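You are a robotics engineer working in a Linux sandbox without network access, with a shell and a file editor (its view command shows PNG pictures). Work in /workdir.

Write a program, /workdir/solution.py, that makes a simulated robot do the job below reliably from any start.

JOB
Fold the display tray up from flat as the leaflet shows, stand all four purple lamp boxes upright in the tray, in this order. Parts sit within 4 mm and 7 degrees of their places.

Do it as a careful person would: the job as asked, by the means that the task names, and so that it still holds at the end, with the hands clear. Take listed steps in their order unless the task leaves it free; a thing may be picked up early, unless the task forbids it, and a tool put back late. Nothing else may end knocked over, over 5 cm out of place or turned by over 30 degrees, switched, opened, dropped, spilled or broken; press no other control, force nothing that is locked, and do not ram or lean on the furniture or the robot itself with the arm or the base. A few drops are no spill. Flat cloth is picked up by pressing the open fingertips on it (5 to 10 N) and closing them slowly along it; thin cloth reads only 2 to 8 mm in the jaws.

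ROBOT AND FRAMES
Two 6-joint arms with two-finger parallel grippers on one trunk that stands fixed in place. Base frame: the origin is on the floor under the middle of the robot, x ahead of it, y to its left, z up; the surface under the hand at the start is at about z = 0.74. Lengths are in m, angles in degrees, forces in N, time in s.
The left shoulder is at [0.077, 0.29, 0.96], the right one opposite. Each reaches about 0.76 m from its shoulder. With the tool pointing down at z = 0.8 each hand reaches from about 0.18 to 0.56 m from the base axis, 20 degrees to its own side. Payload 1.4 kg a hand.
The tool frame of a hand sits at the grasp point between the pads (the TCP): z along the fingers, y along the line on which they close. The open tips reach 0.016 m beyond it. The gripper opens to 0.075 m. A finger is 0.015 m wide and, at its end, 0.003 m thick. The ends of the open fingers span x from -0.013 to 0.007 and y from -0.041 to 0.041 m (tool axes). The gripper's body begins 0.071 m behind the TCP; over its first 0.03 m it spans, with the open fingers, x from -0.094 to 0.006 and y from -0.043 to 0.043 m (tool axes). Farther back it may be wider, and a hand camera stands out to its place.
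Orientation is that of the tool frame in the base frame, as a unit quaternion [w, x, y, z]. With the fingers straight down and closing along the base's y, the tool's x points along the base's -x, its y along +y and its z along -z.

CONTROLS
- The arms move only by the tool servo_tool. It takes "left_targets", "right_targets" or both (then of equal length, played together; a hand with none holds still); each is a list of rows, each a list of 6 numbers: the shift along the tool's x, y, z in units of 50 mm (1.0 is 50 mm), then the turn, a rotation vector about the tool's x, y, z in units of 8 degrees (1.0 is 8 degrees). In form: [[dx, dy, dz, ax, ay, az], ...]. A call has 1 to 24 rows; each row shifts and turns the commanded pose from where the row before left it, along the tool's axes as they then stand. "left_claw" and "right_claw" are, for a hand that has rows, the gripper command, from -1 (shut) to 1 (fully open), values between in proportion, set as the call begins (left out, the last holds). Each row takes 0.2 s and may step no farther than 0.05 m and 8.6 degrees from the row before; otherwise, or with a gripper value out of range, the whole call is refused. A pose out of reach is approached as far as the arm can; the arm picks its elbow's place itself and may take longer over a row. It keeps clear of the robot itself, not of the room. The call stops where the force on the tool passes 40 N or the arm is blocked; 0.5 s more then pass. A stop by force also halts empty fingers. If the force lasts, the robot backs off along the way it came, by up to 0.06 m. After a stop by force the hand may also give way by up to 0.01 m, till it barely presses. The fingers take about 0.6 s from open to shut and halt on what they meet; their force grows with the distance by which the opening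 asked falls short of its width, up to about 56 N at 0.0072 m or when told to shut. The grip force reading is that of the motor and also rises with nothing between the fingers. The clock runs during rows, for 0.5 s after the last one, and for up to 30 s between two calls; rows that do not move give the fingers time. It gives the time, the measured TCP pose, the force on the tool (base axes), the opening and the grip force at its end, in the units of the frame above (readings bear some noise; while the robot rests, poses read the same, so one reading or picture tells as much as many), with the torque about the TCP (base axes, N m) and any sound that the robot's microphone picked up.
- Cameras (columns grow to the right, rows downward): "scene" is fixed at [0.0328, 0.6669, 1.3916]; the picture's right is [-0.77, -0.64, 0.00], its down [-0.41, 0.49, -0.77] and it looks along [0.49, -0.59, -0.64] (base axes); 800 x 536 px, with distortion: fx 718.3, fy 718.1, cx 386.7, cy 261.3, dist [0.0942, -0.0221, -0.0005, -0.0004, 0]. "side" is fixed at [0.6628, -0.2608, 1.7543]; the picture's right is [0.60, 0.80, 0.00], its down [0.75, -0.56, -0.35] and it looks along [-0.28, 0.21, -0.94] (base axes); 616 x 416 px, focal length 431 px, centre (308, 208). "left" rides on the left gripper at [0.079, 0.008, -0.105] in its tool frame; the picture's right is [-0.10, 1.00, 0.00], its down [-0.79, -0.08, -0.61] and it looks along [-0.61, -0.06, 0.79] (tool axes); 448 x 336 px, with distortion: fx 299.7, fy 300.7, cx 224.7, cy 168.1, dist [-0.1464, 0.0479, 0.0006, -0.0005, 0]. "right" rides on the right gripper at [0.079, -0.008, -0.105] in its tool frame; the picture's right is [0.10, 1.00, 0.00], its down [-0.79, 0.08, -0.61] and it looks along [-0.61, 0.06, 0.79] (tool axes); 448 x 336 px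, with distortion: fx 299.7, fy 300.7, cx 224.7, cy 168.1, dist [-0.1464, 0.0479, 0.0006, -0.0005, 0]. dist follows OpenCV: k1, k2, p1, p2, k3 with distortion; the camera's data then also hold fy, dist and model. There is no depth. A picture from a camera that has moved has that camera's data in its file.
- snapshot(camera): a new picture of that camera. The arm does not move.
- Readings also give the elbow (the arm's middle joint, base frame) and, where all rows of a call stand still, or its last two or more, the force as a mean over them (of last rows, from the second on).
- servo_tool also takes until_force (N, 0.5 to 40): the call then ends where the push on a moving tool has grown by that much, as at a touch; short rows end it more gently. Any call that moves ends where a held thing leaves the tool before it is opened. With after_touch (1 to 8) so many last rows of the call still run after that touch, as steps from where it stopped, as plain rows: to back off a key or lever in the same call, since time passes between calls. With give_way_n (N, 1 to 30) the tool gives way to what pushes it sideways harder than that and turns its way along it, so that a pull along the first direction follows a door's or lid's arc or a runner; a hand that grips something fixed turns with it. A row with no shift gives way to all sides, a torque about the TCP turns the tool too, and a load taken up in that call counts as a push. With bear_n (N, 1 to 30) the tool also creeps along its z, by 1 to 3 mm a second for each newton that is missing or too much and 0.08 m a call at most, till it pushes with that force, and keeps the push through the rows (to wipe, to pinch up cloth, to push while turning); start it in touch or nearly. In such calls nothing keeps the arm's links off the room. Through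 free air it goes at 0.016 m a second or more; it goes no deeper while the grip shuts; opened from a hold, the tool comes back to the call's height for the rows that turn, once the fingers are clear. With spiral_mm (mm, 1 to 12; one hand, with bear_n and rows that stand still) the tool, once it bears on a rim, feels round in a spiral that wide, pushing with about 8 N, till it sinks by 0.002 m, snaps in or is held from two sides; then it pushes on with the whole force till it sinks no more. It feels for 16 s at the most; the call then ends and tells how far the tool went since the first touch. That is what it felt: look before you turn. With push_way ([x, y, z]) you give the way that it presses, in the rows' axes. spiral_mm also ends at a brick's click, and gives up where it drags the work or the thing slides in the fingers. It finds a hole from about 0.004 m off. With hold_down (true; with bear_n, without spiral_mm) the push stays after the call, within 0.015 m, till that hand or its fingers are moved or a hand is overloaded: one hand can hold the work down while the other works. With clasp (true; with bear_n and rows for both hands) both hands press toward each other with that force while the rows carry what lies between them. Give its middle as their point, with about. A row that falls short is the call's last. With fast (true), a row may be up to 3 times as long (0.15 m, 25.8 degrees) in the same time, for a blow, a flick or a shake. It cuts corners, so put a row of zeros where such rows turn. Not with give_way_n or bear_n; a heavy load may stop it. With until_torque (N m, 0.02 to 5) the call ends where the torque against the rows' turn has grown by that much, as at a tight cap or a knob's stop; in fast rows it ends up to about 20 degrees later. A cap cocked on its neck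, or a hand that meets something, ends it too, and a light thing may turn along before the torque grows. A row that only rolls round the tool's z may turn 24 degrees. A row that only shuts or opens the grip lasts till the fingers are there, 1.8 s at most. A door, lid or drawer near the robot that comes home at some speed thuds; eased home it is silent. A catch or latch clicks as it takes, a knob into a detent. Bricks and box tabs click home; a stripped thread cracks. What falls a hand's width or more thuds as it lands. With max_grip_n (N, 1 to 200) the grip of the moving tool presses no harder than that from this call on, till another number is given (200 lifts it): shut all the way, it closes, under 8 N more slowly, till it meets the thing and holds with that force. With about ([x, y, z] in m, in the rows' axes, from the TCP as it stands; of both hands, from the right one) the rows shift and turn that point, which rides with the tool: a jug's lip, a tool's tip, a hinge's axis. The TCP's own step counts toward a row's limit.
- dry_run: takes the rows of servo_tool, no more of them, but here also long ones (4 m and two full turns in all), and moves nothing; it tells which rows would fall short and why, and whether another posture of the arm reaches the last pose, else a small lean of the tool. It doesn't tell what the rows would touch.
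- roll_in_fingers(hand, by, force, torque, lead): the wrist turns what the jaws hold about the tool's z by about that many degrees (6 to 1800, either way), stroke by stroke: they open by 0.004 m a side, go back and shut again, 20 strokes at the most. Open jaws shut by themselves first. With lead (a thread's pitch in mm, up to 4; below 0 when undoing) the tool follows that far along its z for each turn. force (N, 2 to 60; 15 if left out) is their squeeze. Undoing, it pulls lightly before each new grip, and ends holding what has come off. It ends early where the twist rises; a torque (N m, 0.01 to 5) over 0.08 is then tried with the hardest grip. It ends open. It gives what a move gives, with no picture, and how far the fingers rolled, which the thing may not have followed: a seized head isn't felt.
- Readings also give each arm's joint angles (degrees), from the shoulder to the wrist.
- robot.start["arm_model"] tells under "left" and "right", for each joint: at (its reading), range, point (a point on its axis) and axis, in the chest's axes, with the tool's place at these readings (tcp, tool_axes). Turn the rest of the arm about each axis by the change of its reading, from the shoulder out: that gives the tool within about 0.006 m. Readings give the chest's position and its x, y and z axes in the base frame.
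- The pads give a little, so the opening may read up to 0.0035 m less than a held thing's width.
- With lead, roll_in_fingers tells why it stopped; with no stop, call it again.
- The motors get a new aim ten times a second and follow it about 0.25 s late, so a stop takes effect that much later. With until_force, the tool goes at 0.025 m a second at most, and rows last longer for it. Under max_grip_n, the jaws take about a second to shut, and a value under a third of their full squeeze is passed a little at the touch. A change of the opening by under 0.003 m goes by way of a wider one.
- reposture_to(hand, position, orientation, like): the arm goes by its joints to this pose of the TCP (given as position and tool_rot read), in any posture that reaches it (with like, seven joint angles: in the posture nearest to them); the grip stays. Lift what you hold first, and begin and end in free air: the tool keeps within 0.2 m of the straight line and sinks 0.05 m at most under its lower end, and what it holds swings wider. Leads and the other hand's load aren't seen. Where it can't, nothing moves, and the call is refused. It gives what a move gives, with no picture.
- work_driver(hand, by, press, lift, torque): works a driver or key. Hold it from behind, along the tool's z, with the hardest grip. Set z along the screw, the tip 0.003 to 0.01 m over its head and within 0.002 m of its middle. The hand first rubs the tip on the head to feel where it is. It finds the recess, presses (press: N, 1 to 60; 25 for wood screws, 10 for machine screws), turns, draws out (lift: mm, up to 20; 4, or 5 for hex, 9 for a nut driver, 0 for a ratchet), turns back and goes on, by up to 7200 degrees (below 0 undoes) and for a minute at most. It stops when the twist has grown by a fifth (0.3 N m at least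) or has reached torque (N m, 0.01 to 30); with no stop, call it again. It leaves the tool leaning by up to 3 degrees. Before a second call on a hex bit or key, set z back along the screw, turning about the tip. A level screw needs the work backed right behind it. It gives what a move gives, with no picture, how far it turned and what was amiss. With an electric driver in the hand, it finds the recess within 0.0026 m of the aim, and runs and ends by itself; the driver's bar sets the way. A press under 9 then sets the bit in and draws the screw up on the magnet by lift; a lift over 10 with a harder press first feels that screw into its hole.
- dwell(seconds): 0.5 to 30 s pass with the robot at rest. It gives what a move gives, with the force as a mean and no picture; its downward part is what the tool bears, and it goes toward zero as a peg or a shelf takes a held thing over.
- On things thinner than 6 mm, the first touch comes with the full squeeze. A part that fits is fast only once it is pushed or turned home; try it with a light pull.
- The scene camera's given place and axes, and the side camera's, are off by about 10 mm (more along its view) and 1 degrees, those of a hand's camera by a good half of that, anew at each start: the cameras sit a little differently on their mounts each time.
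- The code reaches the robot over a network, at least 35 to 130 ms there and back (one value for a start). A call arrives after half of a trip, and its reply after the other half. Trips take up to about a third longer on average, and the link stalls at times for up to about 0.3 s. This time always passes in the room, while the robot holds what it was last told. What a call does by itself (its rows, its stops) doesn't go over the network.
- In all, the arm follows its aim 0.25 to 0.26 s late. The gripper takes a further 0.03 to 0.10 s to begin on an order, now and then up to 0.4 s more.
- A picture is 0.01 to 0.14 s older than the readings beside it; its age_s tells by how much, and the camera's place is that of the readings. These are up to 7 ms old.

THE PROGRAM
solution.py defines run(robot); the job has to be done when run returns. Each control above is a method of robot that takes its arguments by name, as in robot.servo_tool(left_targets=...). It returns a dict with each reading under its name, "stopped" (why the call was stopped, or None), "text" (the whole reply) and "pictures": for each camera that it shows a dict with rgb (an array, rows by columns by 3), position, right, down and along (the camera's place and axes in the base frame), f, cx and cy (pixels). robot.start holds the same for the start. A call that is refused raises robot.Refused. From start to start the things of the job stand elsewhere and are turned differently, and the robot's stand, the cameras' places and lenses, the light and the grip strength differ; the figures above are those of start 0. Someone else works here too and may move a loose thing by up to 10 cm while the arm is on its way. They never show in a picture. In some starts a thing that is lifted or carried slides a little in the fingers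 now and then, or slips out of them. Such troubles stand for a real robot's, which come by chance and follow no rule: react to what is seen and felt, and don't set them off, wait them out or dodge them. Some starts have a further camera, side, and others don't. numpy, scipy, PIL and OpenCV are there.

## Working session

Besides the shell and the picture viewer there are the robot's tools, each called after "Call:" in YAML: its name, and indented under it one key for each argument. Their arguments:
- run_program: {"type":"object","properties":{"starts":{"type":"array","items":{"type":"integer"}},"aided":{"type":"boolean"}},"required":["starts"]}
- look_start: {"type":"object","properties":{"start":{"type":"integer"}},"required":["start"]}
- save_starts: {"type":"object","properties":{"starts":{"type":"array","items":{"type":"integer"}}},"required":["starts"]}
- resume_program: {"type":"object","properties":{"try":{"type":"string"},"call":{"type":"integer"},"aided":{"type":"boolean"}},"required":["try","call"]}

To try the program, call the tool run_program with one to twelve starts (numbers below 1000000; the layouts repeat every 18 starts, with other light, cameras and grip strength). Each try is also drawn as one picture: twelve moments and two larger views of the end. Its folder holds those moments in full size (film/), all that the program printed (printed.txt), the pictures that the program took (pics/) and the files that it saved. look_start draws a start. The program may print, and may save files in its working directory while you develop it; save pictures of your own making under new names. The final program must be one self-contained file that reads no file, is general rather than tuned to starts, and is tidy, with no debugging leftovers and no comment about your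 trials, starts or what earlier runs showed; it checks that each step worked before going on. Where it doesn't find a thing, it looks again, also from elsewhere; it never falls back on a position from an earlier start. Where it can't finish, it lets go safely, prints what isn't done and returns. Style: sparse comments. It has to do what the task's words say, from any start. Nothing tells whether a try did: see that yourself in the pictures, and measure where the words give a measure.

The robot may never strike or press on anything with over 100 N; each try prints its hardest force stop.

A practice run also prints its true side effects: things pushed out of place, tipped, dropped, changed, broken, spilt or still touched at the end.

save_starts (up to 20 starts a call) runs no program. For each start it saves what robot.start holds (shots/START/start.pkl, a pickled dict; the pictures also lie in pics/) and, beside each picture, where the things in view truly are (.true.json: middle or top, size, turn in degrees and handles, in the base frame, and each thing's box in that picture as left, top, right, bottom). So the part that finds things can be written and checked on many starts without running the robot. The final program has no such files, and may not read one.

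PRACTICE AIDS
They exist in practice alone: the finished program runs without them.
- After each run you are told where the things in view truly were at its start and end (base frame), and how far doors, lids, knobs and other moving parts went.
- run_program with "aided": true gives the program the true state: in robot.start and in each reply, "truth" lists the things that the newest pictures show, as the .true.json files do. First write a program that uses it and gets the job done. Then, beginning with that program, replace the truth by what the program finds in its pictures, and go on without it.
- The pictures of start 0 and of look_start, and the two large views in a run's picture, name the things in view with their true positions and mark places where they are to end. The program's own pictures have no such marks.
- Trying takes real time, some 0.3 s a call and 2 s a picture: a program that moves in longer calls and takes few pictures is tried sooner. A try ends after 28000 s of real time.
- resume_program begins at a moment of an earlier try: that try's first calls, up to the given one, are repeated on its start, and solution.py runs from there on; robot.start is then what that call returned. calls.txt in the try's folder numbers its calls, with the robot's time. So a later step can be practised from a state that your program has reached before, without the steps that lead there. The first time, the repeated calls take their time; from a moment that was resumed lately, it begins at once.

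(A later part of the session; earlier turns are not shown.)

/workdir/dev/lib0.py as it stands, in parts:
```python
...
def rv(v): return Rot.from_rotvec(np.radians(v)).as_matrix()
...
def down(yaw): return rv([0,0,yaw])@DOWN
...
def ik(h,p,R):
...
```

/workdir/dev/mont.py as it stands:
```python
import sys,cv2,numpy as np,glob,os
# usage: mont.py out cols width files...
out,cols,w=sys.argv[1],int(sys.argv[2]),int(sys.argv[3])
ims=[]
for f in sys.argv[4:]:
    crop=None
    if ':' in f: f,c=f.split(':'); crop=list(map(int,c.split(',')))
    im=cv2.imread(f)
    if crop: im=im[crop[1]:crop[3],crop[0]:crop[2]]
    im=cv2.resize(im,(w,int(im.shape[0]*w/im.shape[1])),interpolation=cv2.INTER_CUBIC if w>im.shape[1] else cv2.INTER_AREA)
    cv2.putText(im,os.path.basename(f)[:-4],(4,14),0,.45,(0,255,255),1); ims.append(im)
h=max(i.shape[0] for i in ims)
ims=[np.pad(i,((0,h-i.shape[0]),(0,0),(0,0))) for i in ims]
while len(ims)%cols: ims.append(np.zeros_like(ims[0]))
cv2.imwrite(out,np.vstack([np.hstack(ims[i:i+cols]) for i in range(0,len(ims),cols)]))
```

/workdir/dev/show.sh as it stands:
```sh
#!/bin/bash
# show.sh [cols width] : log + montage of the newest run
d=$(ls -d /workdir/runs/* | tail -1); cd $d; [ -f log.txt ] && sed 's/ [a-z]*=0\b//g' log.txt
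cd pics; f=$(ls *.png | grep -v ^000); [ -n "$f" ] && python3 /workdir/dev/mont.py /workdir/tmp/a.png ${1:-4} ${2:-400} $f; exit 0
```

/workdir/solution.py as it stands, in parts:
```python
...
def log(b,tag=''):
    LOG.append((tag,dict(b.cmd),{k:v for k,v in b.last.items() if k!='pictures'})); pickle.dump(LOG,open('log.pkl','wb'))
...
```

Call:
run_program:
  starts: [17]
  aided: true

```text
start 17: the program ran to its end; ended at 91 s after 50 calls; force stops 2, the hardest at 43 N; side effects: none; picture: runs/019_start17/film.png
truly, at the start (base frame, m): display tray middle [0.376, -0.001, 0.741], turned -93.0 degrees; purple lamp box middle [0.528, 0.413, 0.788], turned 162.0 degrees; purple lamp box middle [0.399, 0.424, 0.788], turned 149.0 degrees; purple lamp box middle [0.563, -0.213, 0.788], turned -125.0 degrees; purple lamp box middle [0.601, -0.044, 0.788], turned 166.0 degrees; display tray left inner wall middle [0.388, 0.21, 0.741], turned to -0.0 degrees (shut 90.0, open 0.0); display tray left wall top middle [0.386, 0.181, 0.741], turned to -0.0 degrees (shut 90.0, open 0.0); display tray left front ear middle [0.313, 0.145, 0.741], turned to 0.0 degrees (shut 90.0, open 0.0); display tray left outer wall middle [0.385, 0.152, 0.741], turned to 0.0 degrees (shut 90.0, open 0.0); display tray left back ear middle [0.455, 0.138, 0.741], turned to 0.0 degrees (shut 90.0, open 0.0); display tray front wall middle [0.303, 0.003, 0.741], turned to -0.0 degrees (shut 90.0, open 0.0); display tray right inner wall middle [0.365, -0.212, 0.741], turned to -0.0 degrees (shut 90.0, open 0.0); display tray back wall middle [0.449, -0.005, 0.741], turned to -0.0 degrees (shut 90.0, open 0.0); display tray right wall top middle [0.366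, -0.183, 0.741], turned to -0.0 degrees (shut 90.0, open 0.0); display tray right outer wall middle [0.368, -0.153, 0.741], turned to 0.0 degrees (shut 90.0, open 0.0); display tray right front ear middle [0.297, -0.139, 0.741], turned to 0.0 degrees (shut 90.0, open 0.0)
truly, at the end (base frame, m): display tray middle [0.369, -0.002, 0.741], turned -94.0 degrees; purple lamp box middle [0.528, 0.413, 0.788], turned 162.0 degrees; purple lamp box middle [0.399, 0.424, 0.788], turned 149.0 degrees; purple lamp box middle [0.563, -0.213, 0.788], turned -125.0 degrees; purple lamp box middle [0.601, -0.044, 0.788], turned 166.0 degrees; display tray left back ear middle [0.43, 0.137, 0.766], turned to -1.4 degrees (shut 90.0, open 0.0); display tray back wall middle [0.422, -0.005, 0.767], turned to 76.2 degrees (shut 90.0, open 0.0); display tray left outer wall middle [0.378, 0.151, 0.742], turned to 0.6 degrees (shut 90.0, open 0.0); display tray left wall top middle [0.38, 0.18, 0.742], turned to -0.0 degrees (shut 90.0, open 0.0); display tray left front ear middle [0.306, 0.145, 0.742], turned to 0.4 degrees (shut 90.0, open 0.0); display tray front wall middle [0.296, 0.003, 0.742], turned to 1.2 degrees (shut 90.0, open 0.0); display tray left inner wall middle [0.382, 0.209, 0.742], turned to -0.1 degrees (shut 90.0, open 0.0); display tray right inner wall middle [0.356, -0.213, 0.742], turned to -0.0 degrees (shut 90.0, open 0.0); display tray right back ear middle [0.413, -0.147, 0.766], turned to -1.4 degrees (shut 90.0, open 0.0); display tray right wall top middle [0.358, -0.184, 0.742], turned to -0.0 degrees (shut 90.0, open 0.0); display tray right outer wall middle [0.359, -0.154, 0.742], turned to 0.5 degrees (shut 90.0, open 0.0)
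truly, parts that move: display tray left inner wall turns from 90 (shut) to 0 (open) degrees: -0 at the start, -0.1 to -0 on the way, -0.1 at the end; display tray left wall top turns from 90 (shut) to 0 (open) degrees: -0 at the start, -0 to -0 on the way, -0 at the end; display tray left front ear turns from 90 (shut) to 0 (open) degrees: 0 at the start, 0 to 0.4 on the way, 0.4 at the end; display tray left outer wall turns from 90 (shut) to 0 (open) degrees: 0 at the start, 0 to 2.3 on the way, 0.6 at the end; display tray left back ear turns from 90 (shut) to 0 (open) degrees: 0 at the start, -5.7 to 0.1 on the way, -1.4 at the end; display tray front wall turns from 90 (shut) to 0 (open) degrees: -0 at the start, -0 to 12.1 on the way, 1.2 at the end; display tray right inner wall turns from 90 (shut) to 0 (open) degrees: -0 at the start, -0 to -0 on the way, -0 at the end; display tray back wall turns from 90 (shut) to 0 (open) degrees: -0 at the start, -0 to 137.7 on the way, 76.2 at the end
  STOP stopped in row 1 (left hand): the force on the tool passed its limit at 40 N (the readings are from after the stop); the commanded pose is now the measured one
  STOP stopped in row 5 (left hand): the force on the tool passed its limit at 43 N (the readings are from after the stop); the commanded pose is now the measured one
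```

```bash
cd /workdir/dev; bash show.sh 4 448
```

```text
land | near [38.6  5.2] far [104.5   2.2] tilt 2.6 [-0. -0. -1.] 0.02 w 0.064 0.1 [-0.0] [(0.376, -93.0, 0)]
lev | near [38.5  4.2] far [103.8  -1.7] tilt 5.1 [ -0.  -0. -15.] -0.6 w 0.0636 0.1 [0.0] [(0.376, -93.0, 0)]
sq | near [50.1  2.7] far [100.   -1.8] tilt 5.1 [ -0.  -1. -20.] 0.36 w 0.0481 15.0 [0.1] [(0.377, -93.0, 0)]
rock | near [51.3 -3.7] far [66.   9.3] tilt -41.5 [  5.  -0. -16.] -0.1 w 0.0176 0.1 [14.0] [(0.378, -94.0, 6)]
unrock | near [53.  -1.3] far [54.9 -0.6] tilt -20.9 [  2.   0. -10.] -0.14 w 0.0 26.0 [14.0] [(0.381, -93.0, 8)]
open | near [50.8 -0.6] far [109.3  27.8] tilt -25.9 [-0. -0. -9.] 0.18 w 0.063 0.0 [14.0] [(0.38, -93.0, 0)]
back | near [38.9  8.3] far [104.5   6.3] tilt 1.8 [-0. -0.  0.] -0.05 w 0.0636 0.0 [14.0] [(0.38, -93.0, 0)]
land | near [38.4  2.6] far [103.9  -0.6] tilt 2.8 [  2.  -0. -15.] 0.4 w 0.0636 1.0 [14.0] [(0.38, -93.0, 0)]
sq | near [42.4  9.5] far [106.2   7. ] tilt 2.3 [0. 0. 0.] 0.03 w 0.0619 0.0 [17.4] [(0.375, -93.0, 0)]
over10 | near [18.5  3.5] far [82.3 10.6] tilt -6.4 [-2.  1. -1.] 0.2 w 0.0622 0.0 [22.8] [(0.364, -92.0, 0)]
open | near [10.8  6.6] far [76.5  0.6] tilt 5.2 [0. 0. 2.] -0.01 w 0.064 0.1 [16.0] [(0.352, -89.0, 0)]
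shut | near [21.3 39.9] far [25.8 39.2] tilt 9.4 [  4.   0. -11.] 0.43 w 0.0025 57.5 [79.4] [(0.345, -92.0, 0)]
over28 | near [ 1.4 35.6] far [ 5.4 36.7] tilt -15.7 [0. 0. 0.] 0.24 w 0.0021 58.1 [106.9] [(0.344, -92.0, 0)]
open | near [11.4  6.6] far [76.7  0.5] tilt 5.3 [ 0. -0.  1.] -0.07 w 0.0636 0.1 [53.4] [(0.345, -92.0, 0)]
shut | near [36.7  8.7] far [40.8  8.3] tilt 6.4 [ 1. -1.  1.] 0.15 w 0.0021 58.1 [85.1] [(0.368, -93.0, 0)]
over28 | near [32.9  2.5] far [36.7  4.1] tilt -21.8 [-0. -0. -6.] 0.19 w 0.0021 58.9 [113.6] [(0.368, -93.0, 0)]
held | near [33.1  2.1] far [36.9  3.6] tilt -22.1 [-1. -0. -5.] 0.12 w 0.0021 58.4 [114.1] [(0.368, -93.0, 0)]
open | near [13.6  6.2] far [78.6  1. ] tilt 4.6 [-0. -0.  2.] 0.1 w 0.0632 0.1 [67.2] [(0.369, -94.0, 0)]
shut | near [42.9  8.9] far [47.   8.6] tilt 4.8 [ 0. -0.  2.] 0.12 w 0.0021 57.9 [85.6] [(0.373, -94.0, 1)]
over28 | near [39.4  1.1] far [43.1  2.7] tilt -23.4 [-4.  0. -2.] 0.18 w 0.0021 58.1 [115.3] [(0.373, -94.0, 0)]
over28 | near [38.   1.5] far [41.8  3.1] tilt -23.3 [-3.  0. -3.] 0.11 w 0.0021 57.9 [115.1] [(0.371, -94.0, 0)]
over28 | near [36.9  1.7] far [40.7  3.3] tilt -22.8 [-2.  0. -3.] 0.18 w 0.0021 58.5 [114.6] [(0.37, -94.0, 0)]
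open | near [11.5  6.6] far [76.5  0.8] tilt 5.1 [0. 0. 2.] 0.04 w 0.0632 0.1 [67.5] [(0.369, -94.0, 0)]
shut | near [42.4  8. ] far [46.5  7.7] tilt 4.8 [-0. -0.  2.] 0.08 w 0.0021 58.5 [86.3] [(0.373, -93.0, 0)]
over50 | near [37.7 -2.3] far [40.6  0.5] tilt -44.5 [-8.  1.  0.] 0.41 w 0.0021 58.3 [135.3] [(0.37, -94.0, 0)]
open | near [12.4  6.7] far [78.   0.9] tilt 5.1 [ 0. -0.  1.] 0.08 w 0.0638 0.0 [73.1] [(0.368, -94.0, 0)]
shut | near [41.8  6.3] far [45.9  5.9] tilt 5.2 [ 0. -0.  3.] 0.07 w 0.0021 58.2 [86.0] [(0.372, -94.0, 0)]
over65 | near [38.6 12.9] far [40.9 17. ] tilt -61.3 [-1. -0. -7.] 2.25 w 0.0027 58.0 [137.7] [(0.37, -94.0, 12)]
open | near [ 2.7 10.3] far [67.7  1.1] tilt 8.1 [ 2. -0. -2.] -0.08 w 0.0636 0.1 [76.2] [(0.367, -94.0, 0)]
shut | near [38.8  6.7] far [42.9  6.2] tilt 6.6 [1. 0. 0.] 0.09 w 0.0021 58.2 [84.4] [(0.369, -94.0, 0)]
open | near [24.3  8.6] far [63.3  4.6] tilt 6.0 [ 1. -0.  0.] 0.08 w 0.0372 0.0 [76.2] [(0.369, -94.0, 0)]
```

```bash
cd /workdir/dev; cat > a3.py <<'E'
from lib0 import *
import pickle
st=pickle.load(open('../shots/17/start.pkl','rb')); print([(j['at'],j['range']) for j in st['arm_model']['left']['joints']] if 'joints' in st['arm_model']['left'] else st['arm_model']['left'])
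for x0 in(.36,.385,.41):
  for Y in(.06,.1):
    for s in(0,10,20,30):
        out=[]
        for X,a in((.075,5),(.0465,-48),(-.075,-5),(-.0465,48)):
            R=rv([0,a,0])@rv([-s,0,0])@down(-90); p=np.array([x0+X,Y,.742])-R@[0,0,.016+(.01 if abs(a)>10 else 0)]
            d,q=ik('left',p,R); out.append('%.3f %s'%(d,None if q is None else q.round().astype(int)))
        print(x0,Y,s,*out,sep=' | ')
E
python a3.py
```

```text
{'at': [12.22, 8.19, 0.0, 102.16, 69.69, 90.23, 12.22], 'range': [[-148.0, 173.0], [-88.0, 118.0], [0.0, 0.0], [2.0, 175.0], [-88.0, 88.0], [2.0, 178.0], [-118.0, 118.0]], 'point': [[0.06, 0.3, -0.0409], [0.0795, 0.2957, 0.0], [0.0795, 0.2957, 0.0], [0.1163, 0.2878, 0.2613], [0.3612, 0.2347, 0.2324], [0.3997, 0.2264, 0.1583], [0.3611, 0.2349, 0.1231]], 'axis': [[0.0, 0.0, -1.0], [0.2117, 0.9773, 0.0], [0.0, 0.0, 0.0], [0.2117, 0.9773, 0.0], [0.2117, 0.9773, 0.0], [0.9773, -0.2117, -0.0008], [-0.0001, -0.0042, 1.0]], 'slides': [False, False, False, False, False, False, False], 'tcp': [0.3172, 0.2355, -0.0079], 'tool_axes': [[-1.0, 0.0, -0.0001], [0.0, 1.0, 0.0042], [0.0001, 0.0042, -1.0]]}
0.36 | 0.06 | 0 | 0.470 [-36  62  63  60  -3  54] | 0.291 [-54  42 125 -20  37  47] | 0.331 [-54  35 114  28   4  36] | 0.518 None
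0.36 | 0.06 | 10 | 0.446 [-33  55  74  49 -11  57] | 0.253 [-51  39 135 -36  28  54] | 0.296 [-50  29 124  16  -3  40] | 0.499 [-32  79  44  96 -32  65]
0.36 | 0.06 | 20 | 0.423 [-29  50  84  40 -20  59] | 0.222 [-47  38 143 -50  16  59] | 0.263 [-46  24 133   5 -10  43] | 0.478 [-28  71  58  86 -39  66]
0.36 | 0.06 | 30 | 0.402 [-26  47  91  31 -29  61] | 0.201 [-41  40 148 -63   3  64] | 0.232 [-42  22 140  -7 -19  45] | 0.455 [-25  66  70  76 -46  66]
0.36 | 0.1 | 0 | 0.448 [-32  56  73  55  -3  58] | 0.257 [-50  39 134 -28  35  51] | 0.300 [-49  30 123  24   4  41] | 0.498 [-32  79  45 100 -23  68]
0.36 | 0.1 | 10 | 0.427 [-28  51  82  46 -11  61] | 0.221 [-46  37 143 -43  24  58] | 0.267 [-45  24 132  13  -3  45] | 0.481 [-28  73  56  92 -30  69]
0.36 | 0.1 | 20 | 0.407 [-25  47  90  39 -20  64] | 0.194 [-41  37 150 -57  12  63] | 0.237 [-41  20 139   3 -12  48] | 0.463 [-24  68  66  84 -36  70]
0.36 | 0.1 | 30 | 0.390 [-21  45  96  32 -30  66] | 0.177 [-35  40 154 -68  -3  68] | 0.210 [-35  19 146  -7 -21  52] | 0.444 [-20  64  75  78 -44  72]
0.385 | 0.06 | 0 | 0.490 [-34  68  50  66  -3  56] | 0.304 [-51  43 122 -20  35  50] | 0.346 [-51  37 110  30   4  40] | 0.540 None
0.385 | 0.06 | 10 | 0.467 [-31  60  64  55 -11  58] | 0.268 [-48  40 131 -35  25  57] | 0.313 [-47  31 119  19  -3  43] | 0.521 None
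0.385 | 0.06 | 20 | 0.446 [-28  55  74  45 -20  60] | 0.239 [-44  39 139 -48  14  62] | 0.281 [-43  27 128   8 -11  46] | 0.501 [-27  79  42  95 -38  67]
0.385 | 0.06 | 30 | 0.426 [-24  52  83  37 -29  62] | 0.220 [-38  41 143 -59   0  66] | 0.252 [-39  25 135  -3 -20  49] | 0.479 [-24  72  58  84 -46  68]
0.385 | 0.1 | 0 | 0.469 [-30  61  63  60  -3  60] | 0.271 [-47  40 130 -28  33  54] | 0.316 [-46  33 118  26   4  44] | 0.520 None
0.385 | 0.1 | 10 | 0.449 [-27  56  73  51 -11  63] | 0.238 [-43  38 139 -42  22  61] | 0.285 [-42  27 127  16  -4  48] | 0.504 [-26  81  39 101 -29  70]
0.385 | 0.1 | 20 | 0.430 [-23  52  81  44 -20  65] | 0.213 [-38  38 145 -54   9  65] | 0.257 [-37  23 134   6 -13  52] | 0.487 [-23  74  53  92 -36  72]
0.385 | 0.1 | 30 | 0.414 [-19  49  87  37 -30  67] | 0.197 [-32  40 149 -63  -5  69] | 0.232 [-32  22 140  -3 -23  55] | 0.469 [-19  70  63  85 -43  73]
0.41 | 0.06 | 0 | 0.511 [-33  78  30  77  -3  57] | 0.318 [-48  45 118 -19  34  53] | 0.362 [-48  40 105  32   4  42] | 0.561 None
0.41 | 0.06 | 10 | 0.489 [-30  67  51  61 -11  60] | 0.284 [-45  42 127 -33  23  59] | 0.330 [-44  34 114  21  -4  46] | 0.543 None
0.41 | 0.06 | 20 | 0.468 [-26  61  64  51 -20  62] | 0.257 [-41  41 134 -45  11  64] | 0.300 [-40  30 123  10 -12  49] | 0.524 None
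0.41 | 0.06 | 30 | 0.449 [-23  57  73  42 -29  63] | 0.239 [-35  42 139 -55  -2  67] | 0.273 [-36  28 130   0 -21  51] | 0.503 [-22  81  40  94 -45  69]
0.41 | 0.1 | 0 | 0.491 [-29  68  50  67  -2  61] | 0.288 [-44  42 126 -27  31  57] | 0.333 [-43  35 113  28   3  47] | 0.542 None
0.41 | 0.1 | 10 | 0.472 [-26  61  62  57 -11  64] | 0.256 [-40  40 134 -40  20  63] | 0.304 [-39  30 122  18  -5  51] | 0.527 None
0.41 | 0.1 | 20 | 0.454 [-22  57  71  49 -20  66] | 0.233 [-35  39 140 -50   7  67] | 0.278 [-35  26 129   9 -14  54] | 0.511 [-21  85  31 104 -35  73]
0.41 | 0.1 | 30 | 0.439 [-18  54  77  42 -30  69] | 0.218 [-29  41 144 -59  -7  71] | 0.255 [-30  25 135   1 -23  58] | 0.493 [-18  77  48  93 -42  74]
```

```bash
cd /workdir/dev; cat > lib1.py <<'E'
import numpy as np, cv2
from scipy.spatial.transform import Rotation as Rot
np.set_printoptions(precision=4, suppress=True, linewidth=200)
TABLE = 0.74
TIP = np.array([0, 0, .016])
FLIP = np.diag([1., -1, 1])
STIFF = np.array([80, 80, 80, 10, 10, 10.])
def turn(x=0, y=0, z=0): return Rot.from_rotvec(np.radians([x, y, z])).as_matrix()
def angles(R): return np.degrees(Rot.from_matrix(R).as_rotvec())
def down(yaw=0): return turn(z=yaw) @ np.diag([-1., 1, -1])
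def joints(side, p, R):
    W = p + R @ [-.0442, 0, -.1663] - [.06, .3 * side, .96]
    az = np.arctan2(W[1], W[0]); e = np.array([np.cos(az), np.sin(az), 0]); n = np.array([-e[1], e[0], 0])
    z = R[:, 2]; pit = np.arctan2(z @ e, -z[2])
    r, h = W @ e - .02 - .074 * np.sin(pit), W[2] + .074 * np.cos(pit)
    d, a, b = np.hypot(r, h), .264, .2523
    sh = 90 - np.degrees(np.arctan2(h, r) + np.arccos(np.clip((a * a + d * d - b * b) / (2 * a * d), -1, 1)))
    el = 193.76 - np.degrees(np.arccos(np.clip((a * a + b * b - d * d) / (2 * a * b), -1, 1)))
    x0 = -(e * np.cos(pit) + np.array([0, 0, np.sin(pit)]))
    roll = np.arctan2(np.cross(x0, R[:, 0]) @ z, x0 @ R[:, 0])
    return d, np.array([np.degrees(az), sh, el, 180 - np.degrees(pit) - sh - el, np.degrees(np.arcsin(z @ n)), np.degrees(roll)])
def jacobian(side, p, R):
    az, sh, el, wr = np.radians(joints(side, p, R)[1][:4])
    e = np.array([np.cos(az), np.sin(az), 0]); n = np.array([-e[1], e[0], 0]); Z = np.array([0, 0, 1.])
    B = np.array([.06, .3 * side, .96]); S = B + .02 * e; E = S + .264 * (e * np.sin(sh) + Z * np.cos(sh))
    pit = np.pi - sh - el - wr; dn = e * np.sin(pit) - Z * np.cos(pit)
    W = p + R @ [-.0442, 0, -.1663]
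    return np.array([[*np.cross(a, p - o), *a] for a, o in zip([Z, n, n, n, np.cross(dn, n), R[:, 2]], [B, S, E, W - .074 * dn, W, W])]).T
def P(*a): print(*a, file=open('log.txt', 'a'))
class Rig:
    def __init__(s, robot):
        s.robot, s.last = robot, robot.start
        s.left, s.right = Hand(s, 'left', 1), Hand(s, 'right', -1)
        s.seen = {}; s.note(robot.start)
    def note(s, r):
        for x in r.get('truth') or []:
            if x['name'].startswith('display'): s.seen[x['name'][13:]] = x
    def take(s, reply):
        s.last = reply; s.note(reply)
        short = [k for k in reply if 'as far as' in k or 'short' in k]
        for k in reply:
            if k != 't' and not any(w in k for w in ('stopped','text','position','tool_rot','wrist_force','mean force','_moment','grip_width','gripper_force','joint angles','elbow','allow a turn','chest','truth','pictures','stops so far')): P('  EXTRA', k, reply[k])
        if reply['stopped']: P('  STOP', reply['stopped'])
        return short
    def play(s, ways, claws={}, step=.04, swing=8, **kw):
        rows = {h: h.rows(w, step, swing) for h, w in ways.items()}
        n = max(map(len, rows.values()))
        for i in range(0, n, 24):
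            args = {h.name + '_targets': (r + [[0.] * 6] * n)[i:min(i + 24, n)] for h, r in rows.items()}
            args.update({h.name + '_claw': float(np.clip(w / .0375 - 1, -1, 1)) for h, w in claws.items()})
            short = s.take(s.robot.servo_tool(**args, **kw))
            if short or s.last['stopped']:
                for h in rows: h.aim = h.pose
                return False
        return True
    def dwell(s, t): s.take(s.robot.dwell(seconds=t))
    def snap(s, c):
        r = s.robot.snapshot(camera=c); s.note(r); return r['pictures'][c]
    def state(s):
        t = s.seen['']
        return ' '.join('%s=%.0f' % (''.join(w[0] for w in k.split()), x['now']) for k, x in sorted(s.seen.items()) if k and abs(x['now']) > 1.5) + ' T%s' % [*t['centre'][:2], round((t['yaw'] + 180) % 180 - 90), t['tilt']]
    def tray(s):
        t = s.seen['']; return np.array([*t['centre'][:2], TABLE]), (t['yaw'] + 180) % 180 - 90
class Hand:
    def __init__(s, rig, name, side):
        s.rig, s.name, s.side = rig, name, side; s.aim = s.pose
    @property
    def pose(s):
        w, *v = s.rig.last[s.name + '_tool_rot']
        return np.array(s.rig.last[s.name + '_position'], float), Rot.from_quat([*v, w]).as_matrix()
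    @property
    def width(s): return s.rig.last[s.name + '_grip_width']
    @property
    def squeeze(s): return s.rig.last[s.name + '_gripper_force']
    def rows(s, way, step, swing):
        p, R = s.aim; out = []
        for q, Q in way:
            w = angles(R.T @ Q)
            n = max(1, int(np.ceil(max(np.linalg.norm(q - p) / step, np.linalg.norm(w) / swing))))
            d = (q - p) / n
            for _ in range(n):
                out.append([float(x) for x in (*(R.T @ d / .05), *(w / n / 8))]); R = R @ turn(*w / n); p = p + d
        s.aim = p, R
        return out
    def go(s, *way, width=None, wait=0, **kw):
        way = list(way) or [s.aim]
        return s.rig.play({s: way + way[-1:] * wait}, {} if width is None else {s: width}, **kw)
    def rebase(s, pose):
        q = Rot.from_matrix(pose[1]).as_quat()
        s.rig.take(s.rig.robot.reposture_to(hand=s.name, position=[float(x) for x in pose[0]], orientation=[float(x) for x in (q[3], *q[:3])])); s.aim = pose
class Work:
    """A hand in the tray's frame, mirrored for the right hand."""
    def __init__(s, hand, origin, yaw):
        s.hand, s.origin = hand, np.array(origin, float)
        s.M = FLIP if hand.side < 0 else np.eye(3); s.A = turn(z=yaw) @ s.M
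    def at(s, point, R, force=(0, 0, 0), off=TIP):
        R = s.A @ R @ s.M; arm = R @ s.M @ off; p = s.origin + s.A @ np.array(point, float) - arm; F = s.A @ np.array(force, float)
        J = jacobian(s.hand.side, p, R); d = J @ (J.T @ np.r_[F, np.cross(arm, F)] / STIFF)
        return p + d[:3], turn(*np.degrees(d[3:])) @ R
    def point(s, off=TIP):
        p, R = s.hand.pose; return s.A.T @ (p + R @ s.M @ off - s.origin)
    def rot(s): return s.A.T @ s.hand.pose[1] @ s.M
    def felt(s):
        h = s.hand; p, R = h.pose; J = jacobian(h.side, p, R); Jt = J[:3] + np.cross(J[3:].T, R @ TIP).T
        w = 1 / np.array([.4, .7, .5, .06, .06, .06])
        return s.A.T @ np.linalg.lstsq(Jt.T * w[:, None], np.radians(joints(h.side, *h.aim)[1] - joints(h.side, p, R)[1]) * STIFF * w, rcond=None)[0]
    def rep(s, tag, *more):
        P(tag, s.hand.name[0], (s.point() * 1000).round(1), 'F', s.felt().round().astype(int), 'w %.1f/%.0f' % (s.hand.width * 1000, s.hand.squeeze), *more, s.hand.rig.state())
E
cat > wall.py <<'E'
CREASE = .0465
def long_wall(rig, hand, k, side_lean, Y=.09):
    W = Work(hand, *rig.tray()); R0 = turn(x=-side_lean) @ down(-90)
    def R(a): return turn(y=-k * a) @ R0
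    def lean(): return -k * angles(W.rot() @ R0.T)[1]
    def tips():
        w = k * (hand.width / 2 + .001); c = np.array([.004 * np.sign(side_lean), 0, 0])
        return TIP + c - [0, w, 0], TIP + c + [0, w, 0]
    def rep(tag): W.rep(tag, 'lean %.1f' % lean(), 'near', (W.point(tips()[0])[::2] * 1000).round(1), 'far', (W.point(tips()[1])[::2] * 1000).round(1))
    mid = [k * .074, Y]
    hand.go(W.at([*mid, .09], R(-9)), width=.066)
    hand.go(W.at([*mid, .02], R(-9)))
    hand.go(W.at([*mid, .003], R(-9), [0, 0, -5]), step=.006); rep('land')
    mid = W.point()[:2]; low = 1
    for a in np.arange(-9, 7, 1.):
        hand.go(W.at([*mid, .002], R(a), [0, 0, -16])); rep('v')
        z = W.point(tips()[1])[2]
        if z > low + .0005: break
        low = min(low, z); level = a
    hand.go(W.at([*mid, .002], R(level - .5), [0, 0, -20]), wait=6, width=0, max_grip_n=14); rep('pinch')
    if hand.width < .04: return False
    near = tips()[0]; n = W.point(near); n[2] = .002
    ok = hand.go(*[W.at(n, R(level + a), [0, 0, -22], near) for a in np.linspace(0, 40, 8)[1:]]); rep('rock')
    hand.go(*[W.at(n, R(level + a), [0, 0, -12], near) for a in (32, 24)])
    hand.go(width=.066, wait=1); rep('open')
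    near = tips()[0]; n = n - [k * .008, 0, 0]; up = level + 2
    hand.go(W.at(n + [0, 0, .006], R(16), off=near), W.at(n + [0, 0, .006], R(up), off=near), W.at(n, R(up - 1), [0, 0, -8], near)); rep('land')
    for w in (.046, .034, .024, .015, .008, 0):
        hand.go(W.at(W.point(), R(up), [0, 0, -8]), width=w, wait=1, max_grip_n=200); rep('close')
    if hand.width < .001: return False
    t = W.point(); c = np.array([t[0], t[1], .0015]); r = t[2] - .0015
    def hold(a, r, f=6): return W.at(c, R(up + a), [0, 0, -f], TIP + R0.T @ [0, 0, -r])
    hand.go(*[hold(a, r) for a in (7, 14, 21)], wait=2); rep('lean')
    hand.go(*[hold(a, r, 2) for a in (10, 0)])
    hand.go(hold(0, r, 0), width=.075, wait=2); rep('open')
    hand.go(W.at(c + [k * .005, 0, .012], R(up))); rep('down')
    hand.go(W.at(c + [0, 0, .012], R(up), [0, 0, -3]), width=0, wait=3); rep('grip')
    r = W.point()[2] - .0015
    hand.go(*[hold(a, r) for a in np.linspace(0, 47, 8)[1:]]); rep('over')
    rig.dwell(15); rep('held')
    hand.go(*[hold(a, r, 2) for a in np.linspace(47, -3, 8)[1:]])
    hand.go(width=.04, wait=2); rep('open')
    hand.go(W.at(c + [0, 0, .09], R(0))); rep('off')
    return True
E
cat > e7.py <<'E'
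def run(robot):
    rig = Rig(robot)
    rig.right.go((np.array([.35, -.3, .95]), down()))
    if long_wall(rig, rig.left, 1, 10): long_wall(rig, rig.left, -1, 28, .1)
E
cat lib1.py wall.py e7.py > ../solution.py; cat > show.sh <<'E'
#!/bin/bash
d=$(ls -d /workdir/runs/* | tail -1); cd $d; [ -f log.txt ] && cat log.txt
cd pics; f=$(ls *.png | grep -v ^000); [ -n "$f" ] && python3 /workdir/dev/mont.py /workdir/tmp/a.png ${1:-4} ${2:-400} $f; exit 0
E
```

```text
(no output)
```

Call:
run_program:
  starts: [17]
  aided: true

```text
start 17: the program ran to its end; ended at 30 s after 23 calls; force stops 0; side effects: counter tray back is still touched; picture: runs/020_start17/film.png
truly, at the start (base frame, m): display tray middle [0.376, -0.001, 0.741], turned -93.0 degrees; purple lamp box middle [0.528, 0.413, 0.788], turned 162.0 degrees; purple lamp box middle [0.399, 0.424, 0.788], turned 149.0 degrees; purple lamp box middle [0.563, -0.213, 0.788], turned -125.0 degrees; purple lamp box middle [0.601, -0.044, 0.788], turned 166.0 degrees; display tray left inner wall middle [0.388, 0.21, 0.741], turned to -0.0 degrees (shut 90.0, open 0.0); display tray left wall top middle [0.386, 0.181, 0.741], turned to -0.0 degrees (shut 90.0, open 0.0); display tray left front ear middle [0.313, 0.145, 0.741], turned to 0.0 degrees (shut 90.0, open 0.0); display tray left outer wall middle [0.385, 0.152, 0.741], turned to 0.0 degrees (shut 90.0, open 0.0); display tray left back ear middle [0.455, 0.138, 0.741], turned to 0.0 degrees (shut 90.0, open 0.0); display tray front wall middle [0.303, 0.003, 0.741], turned to -0.0 degrees (shut 90.0, open 0.0); display tray right inner wall middle [0.365, -0.212, 0.741], turned to -0.0 degrees (shut 90.0, open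 0.0); display tray back wall middle [0.449, -0.005, 0.741], turned to -0.0 degrees (shut 90.0, open 0.0); display tray right wall top middle [0.366, -0.183, 0.741], turned to -0.0 degrees (shut 90.0, open 0.0); display tray right outer wall middle [0.368, -0.153, 0.741], turned to 0.0 degrees (shut 90.0, open 0.0); display tray right front ear middle [0.297, -0.139, 0.741], turned to 0.0 degrees (shut 90.0, open 0.0)
truly, at the end (base frame, m): display tray middle [0.38, -0.001, 0.743], turned -93.0 degrees; purple lamp box middle [0.528, 0.413, 0.788], turned 162.0 degrees; purple lamp box middle [0.399, 0.424, 0.788], turned 149.0 degrees; purple lamp box middle [0.563, -0.213, 0.788], turned -125.0 degrees; purple lamp box middle [0.601, -0.044, 0.788], turned 166.0 degrees; display tray left back ear middle [0.458, 0.137, 0.742], turned to 0.5 degrees (shut 90.0, open 0.0); display tray left outer wall middle [0.388, 0.151, 0.744], turned to 0.4 degrees (shut 90.0, open 0.0); display tray back wall middle [0.453, -0.005, 0.741], turned to 2.4 degrees (shut 90.0, open 0.0); display tray left wall top middle [0.389, 0.181, 0.744], turned to -0.0 degrees (shut 90.0, open 0.0); display tray left inner wall middle [0.391, 0.21, 0.744], turned to -0.0 degrees (shut 90.0, open 0.0); display tray left front ear middle [0.316, 0.144, 0.746], turned to 0.0 degrees (shut 90.0, open 0.0); display tray front wall middle [0.307, 0.002, 0.746], turned to -0.0 degrees (shut 90.0, open 0.0); display tray right inner wall middle [0.369, -0.212, 0.744], turned to -0.0 degrees (shut 90.0, open 0.0); display tray right back ear middle [0.444, -0.147, 0.742], turned to 0.1 degrees (shut 90.0, open 0.0); display tray right wall top middle [0.371, -0.183, 0.744], turned to -0.0 degrees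 (shut 90.0, open 0.0); display tray right outer wall middle [0.372, -0.154, 0.744], turned to 0.2 degrees (shut 90.0, open 0.0)
truly, parts that move: display tray left inner wall turns from 90 (shut) to 0 (open) degrees: -0 at the start, -0 to -0 on the way, -0 at the end; display tray left wall top turns from 90 (shut) to 0 (open) degrees: -0 at the start, -0 to -0 on the way, -0 at the end; display tray left front ear turns from 90 (shut) to 0 (open) degrees: 0 at the start, 0 to 0 on the way, 0 at the end; display tray left outer wall turns from 90 (shut) to 0 (open) degrees: 0 at the start, 0 to 0.4 on the way, 0.4 at the end; display tray left back ear turns from 90 (shut) to 0 (open) degrees: 0 at the start, 0 to 0.5 on the way, 0.5 at the end; display tray front wall turns from 90 (shut) to 0 (open) degrees: -0 at the start, -0 to -0 on the way, -0 at the end; display tray right inner wall turns from 90 (shut) to 0 (open) degrees: -0 at the start, -0 to -0 on the way, -0 at the end; display tray back wall turns from 90 (shut) to 0 (open) degrees: -0 at the start, -0 to 2.6 on the way, 2.4 at the end
```

```bash
cd /workdir/dev; bash show.sh 4 448
```

```text
land l [73.1 91.2  5.2] F [ 0  0 -5] w 65.9/0 lean -8.9 near [39.5  9.8] far [106.6  -0.7]  T[0.376, -0.001, -3, 0]
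v l [73.1 91.9  4. ] F [  0   0 -16] w 65.5/0 lean -9.3 near [39.7  8.8] far [106.3  -2.1]  T[0.376, -0.001, -3, 0]
v l [72.9 92.   3.5] F [  0   0 -17] w 65.5/0 lean -8.5 near [39.4  7.8] far [106.2  -2.1]  T[0.376, -0.001, -3, 0]
v l [73.2 92.4  2.7] F [  0   0 -17] w 65.5/0 lean -7.6 near [39.6  6.6] far [106.5  -2.3]  T[0.376, -0.001, -3, 0]
v l [72.6 92.4  2.3] F [  0   0 -17] w 65.5/0 lean -6.6 near [39.   5.6] far [106.1  -2.2]  T[0.376, -0.001, -3, 0]
v l [72.7 92.5  1.3] F [  0   0 -16] w 65.7/0 lean -5.2 near [38.9  3.7] far [106.4  -2.4]  T[0.376, -0.001, -3, 0]
v l [72.5 92.6  0.6] F [  0   0 -16] w 65.7/0 lean -4.6 near [38.7  2.6] far [106.2  -2.8]  T[0.376, -0.001, -3, 0]
v l [72.2 92.2  0.7] F [  0   0 -17] w 65.9/0 lean -4.0 near [38.3  2.4] far [106.1  -2.4]  T[0.376, -0.001, -3, 0]
v l [72.2 91.8  0.9] F [  1   0 -17] w 65.9/0 lean -3.1 near [38.3  2. ] far [106.1  -1.7]  T[0.376, -0.001, -3, 0]
pinch l [69.9 92.5  0.1] F [  0   0 -20] w 56.7/9 lean -4.7 near [40.6  1.8] far [99.1 -3. ]  T[0.377, -0.001, -3, 0]
rock l [49.4 94.  -3.1] F [ 14   0 -34] w 18.1/0 lean 33.0 near [41.4 -8.8] far [58.3  2.1] bw=3 T[0.378, -0.001, -3, 0]
open l [75.1 91.4 12.7] F [  0   0 -11] w 65.1/0 lean 22.6 near [44.4 -0.8] far [106.4  25. ] bw=3 T[0.379, -0.001, -3, 0]
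land l [66.2 92.   2.6] F [ 1  0 -8] w 65.7/0 lean -1.6 near [32.3  2.9] far [100.   1.]  T[0.378, -0.001, -3, 0]
close l [63.6 92.1  2.5] F [ 0  0 -8] w 46.0/1 lean -1.7 near [39.6  2.6] far [87.5  1.2]  T[0.379, -0.001, -3, 0]
close l [60.9 92.4  2.6] F [ 0  0 -9] w 34.2/2 lean -1.8 near [42.8  2.4] far [79.   1.3]  T[0.379, -0.001, -3, 1]
close l [59.  91.4  2.7] F [ 0  0 -9] w 24.6/2 lean -1.6 near [45.7  2.3] far [72.3  1.6]  T[0.38, -0.001, -3, 1]
close l [57.4 91.5  2.6] F [ 1  0 -9] w 14.7/2 lean -1.8 near [49.   2.1] far [65.7  1.6] bw=2 T[0.38, -0.001, -3, 2]
close l [57.  91.7  2.4] F [ 0  0 -8] w 7.8/1 lean -1.3 near [52.1  1.9] far [61.9  1.6] bw=2 T[0.38, -0.001, -3, 2]
close l [56.7 92.   2.6] F [ 0  0 -8] w 0.0/44 lean -1.3 near [55.6  1.9] far [57.6  1.8] bw=2 T[0.38, -0.001, -3, 2]
```

```bash
cd /workdir/dev; python - <<'E'
s=open('wall.py').read()
s=s.replace("""    hand.go(W.at([*mid, .002], R(level - .5), [0, 0, -20]), wait=6, width=0, max_grip_n=14); rep('pinch')
    if hand.width < .04: return False
""","""    for force in (20, 27):
        hand.go(W.at([*mid, .002], R(level - .5), [0, 0, -15]), wait=6, width=0, max_grip_n=force); rep('pinch')
        if hand.width < .051: break
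    if hand.width < .04: return False
""")
s=s.replace("np.linspace(0, 40, 8)[1:]]); rep('rock')","np.linspace(0, 38, 7)[1:]], width=0, max_grip_n=16); rep('rock')")
s=s.replace("; rep('v')","")
open('wall.py','w').write(s)
E
cat lib1.py wall.py e7.py > ../solution.py
```

```text
(no output)
```

Call:
run_program:
  starts: [17]
  aided: true

```text
start 17: the program ran to its end; ended at 19 s after 14 calls; force stops 0; side effects: counter tray back is still touched; picture: runs/021_start17/film.png
truly, at the start (base frame, m): display tray middle [0.376, -0.001, 0.741], turned -93.0 degrees; purple lamp box middle [0.528, 0.413, 0.788], turned 162.0 degrees; purple lamp box middle [0.399, 0.424, 0.788], turned 149.0 degrees; purple lamp box middle [0.563, -0.213, 0.788], turned -125.0 degrees; purple lamp box middle [0.601, -0.044, 0.788], turned 166.0 degrees; display tray left inner wall middle [0.388, 0.21, 0.741], turned to -0.0 degrees (shut 90.0, open 0.0); display tray left wall top middle [0.386, 0.181, 0.741], turned to -0.0 degrees (shut 90.0, open 0.0); display tray left front ear middle [0.313, 0.145, 0.741], turned to 0.0 degrees (shut 90.0, open 0.0); display tray left outer wall middle [0.385, 0.152, 0.741], turned to 0.0 degrees (shut 90.0, open 0.0); display tray left back ear middle [0.455, 0.138, 0.741], turned to 0.0 degrees (shut 90.0, open 0.0); display tray front wall middle [0.303, 0.003, 0.741], turned to -0.0 degrees (shut 90.0, open 0.0); display tray right inner wall middle [0.365, -0.212, 0.741], turned to -0.0 degrees (shut 90.0, open 0.0); display tray back wall middle [0.449, -0.005, 0.741], turned to -0.0 degrees (shut 90.0, open 0.0); display tray right wall top middle [0.366, -0.183, 0.741], turned to -0.0 degrees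 (shut 90.0, open 0.0); display tray right outer wall middle [0.368, -0.153, 0.741], turned to 0.0 degrees (shut 90.0, open 0.0); display tray right front ear middle [0.297, -0.139, 0.741], turned to 0.0 degrees (shut 90.0, open 0.0)
truly, at the end (base frame, m): display tray middle [0.374, -0.001, 0.742], turned -92.0 degrees; purple lamp box middle [0.528, 0.413, 0.788], turned 162.0 degrees; purple lamp box middle [0.399, 0.424, 0.788], turned 149.0 degrees; purple lamp box middle [0.563, -0.213, 0.788], turned -125.0 degrees; purple lamp box middle [0.601, -0.044, 0.788], turned 166.0 degrees; display tray left back ear middle [0.451, 0.138, 0.742], turned to 1.0 degrees (shut 90.0, open 0.0); display tray back wall middle [0.447, -0.005, 0.741], turned to -0.0 degrees (shut 90.0, open 0.0); display tray left outer wall middle [0.38, 0.151, 0.742], turned to 0.3 degrees (shut 90.0, open 0.0); display tray left wall top middle [0.381, 0.181, 0.742], turned to -0.0 degrees (shut 90.0, open 0.0); display tray left inner wall middle [0.383, 0.21, 0.742], turned to -0.0 degrees (shut 90.0, open 0.0); display tray left front ear middle [0.308, 0.144, 0.742], turned to 0.0 degrees (shut 90.0, open 0.0); display tray front wall middle [0.301, 0.002, 0.742], turned to -0.0 degrees (shut 90.0, open 0.0); display tray right inner wall middle [0.365, -0.213, 0.742], turned to -0.0 degrees (shut 90.0, open 0.0); display tray right back ear middle [0.439, -0.147, 0.742], turned to 0.0 degrees (shut 90.0, open 0.0); display tray right wall top middle [0.366, -0.184, 0.742], turned to -0.0 degrees (shut 90.0, open 0.0); display tray right outer wall middle [0.367, -0.154, 0.742], turned to -0.0 degrees (shut 90.0, open 0.0)
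truly, parts that move: display tray left inner wall turns from 90 (shut) to 0 (open) degrees: -0 at the start, -0 to -0 on the way, -0 at the end; display tray left wall top turns from 90 (shut) to 0 (open) degrees: -0 at the start, -0 to -0 on the way, -0 at the end; display tray left front ear turns from 90 (shut) to 0 (open) degrees: 0 at the start, 0 to 0 on the way, 0 at the end; display tray left outer wall turns from 90 (shut) to 0 (open) degrees: 0 at the start, 0 to 0.3 on the way, 0.3 at the end; display tray left back ear turns from 90 (shut) to 0 (open) degrees: 0 at the start, 0 to 1 on the way, 1 at the end; display tray front wall turns from 90 (shut) to 0 (open) degrees: -0 at the start, -0 to -0 on the way, -0 at the end; display tray right inner wall turns from 90 (shut) to 0 (open) degrees: -0 at the start, -0 to -0 on the way, -0 at the end; display tray back wall turns from 90 (shut) to 0 (open) degrees: -0 at the start, -0 to 0.7 on the way, -0 at the end
```

```bash
cd /workdir/dev; bash show.sh 4 448
```

```text
land l [73.4 93.3  5.3] F [ 0  0 -6] w 65.7/0 lean -9.4 near [39.9 10.2] far [106.7  -0.8]  T[0.376, -0.001, -3, 0]
pinch l [73.  94.1  0.8] F [  0   0 -15] w 51.2/13 lean -4.2 near [46.4  2. ] far [99.5 -1.8]  T[0.377, -0.001, -3, 0]
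pinch l [79.5 91.8  1.8] F [  0   0 -15] w 13.7/3 lean -2.4 near [71.6  1.4] far [87.3  0.7]  T[0.374, -0.001, -2, 0]
```

```bash
cd /workdir/dev; cat > e8.py <<'E'
def trials(rig, hand, k, side_lean, Y=.09):
    W = Work(hand, *rig.tray()); R0 = turn(x=-side_lean) @ down(-90)
    def R(a): return turn(y=-k * a) @ R0
    def lean(): return -k * angles(W.rot() @ R0.T)[1]
    def tips():
        w = k * (hand.width / 2 + .001); c = np.array([.004 * np.sign(side_lean), 0, 0])
        return TIP + c - [0, w, 0], TIP + c + [0, w, 0]
    def st(): return 'w%.1f/%2.0f l%.1f n%s f%s' % (hand.width*1e3, hand.squeeze, lean(), (W.point(tips()[0])[::2] * 1000).round(1), (W.point(tips()[1])[::2] * 1000).round(1))
    def wall(): return rig.seen['back wall' if k > 0 else 'front wall']['now']
    mid = [k * .074, Y]
    hand.go(W.at([*mid, .09], R(-9)), width=.066)
    hand.go(W.at([*mid, .02], R(-9)))
    hand.go(W.at([*mid, .003], R(-9), [0, 0, -5]), step=.006)
    mid = W.point()[:2]; low = 1; zs = []
    for a in np.arange(-9, 8, 1.):
        hand.go(W.at([*mid, .002], R(a), [0, 0, -16]))
        z = W.point(tips()[1])[2]; zs.append(round(z*1e3,1))
        if z > low + .0005: break
        low = min(low, z); level = a
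    P('wall', k, 'level', level, *zs)
    for name, dl, N, steps in (('A', -1, 16, (.056, .051, .0455)), ('B', -2, 16, (.056, .051, .0455)), ('C', -1, 20, None), ('D', -1.3, 22, (.053, .0465)), ('E', 0, 16, (.056, .051, .0455))):
        hand.go(W.at([*W.point()[:2], .015], R(level + dl)), width=.066, max_grip_n=200)
        W = Work(hand, *rig.tray()); mid = [k * .074, Y]
        hand.go(W.at([*mid, .012], R(level + dl)), W.at([*mid, .003], R(level + dl), [0, 0, -4]), step=.008)
        mid = W.point()[:2]
        hand.go(W.at([*mid, .002], R(level + dl), [0, 0, -N]))
        if steps:
            for w in steps: hand.go(width=w)
        else: hand.go(wait=6, width=0, max_grip_n=20)
        s = st()
        near = tips()[0]; n = W.point(near); n[2] = .002
        hand.go(*[W.at(n, R(level + a), [0, 0, -22], near) for a in (2, 7, 13, 19)])
        P(name, s, '|', st(), '-> %.0f' % wall())
        hand.go(*[W.at(n, R(level + a), [0, 0, -10], near) for a in (12, 6, 0)])
        hand.go(width=.066, max_grip_n=200)
    hand.go(W.at([*mid, .09], R(0)))
def run(robot):
    rig = Rig(robot)
    rig.right.go((np.array([.35, -.3, .95]), down()))
    trials(rig, rig.left, 1, 10); trials(rig, rig.left, -1, 20, .1)
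E
cat lib1.py e8.py > ../solution.py
```

```text
(no output)
```

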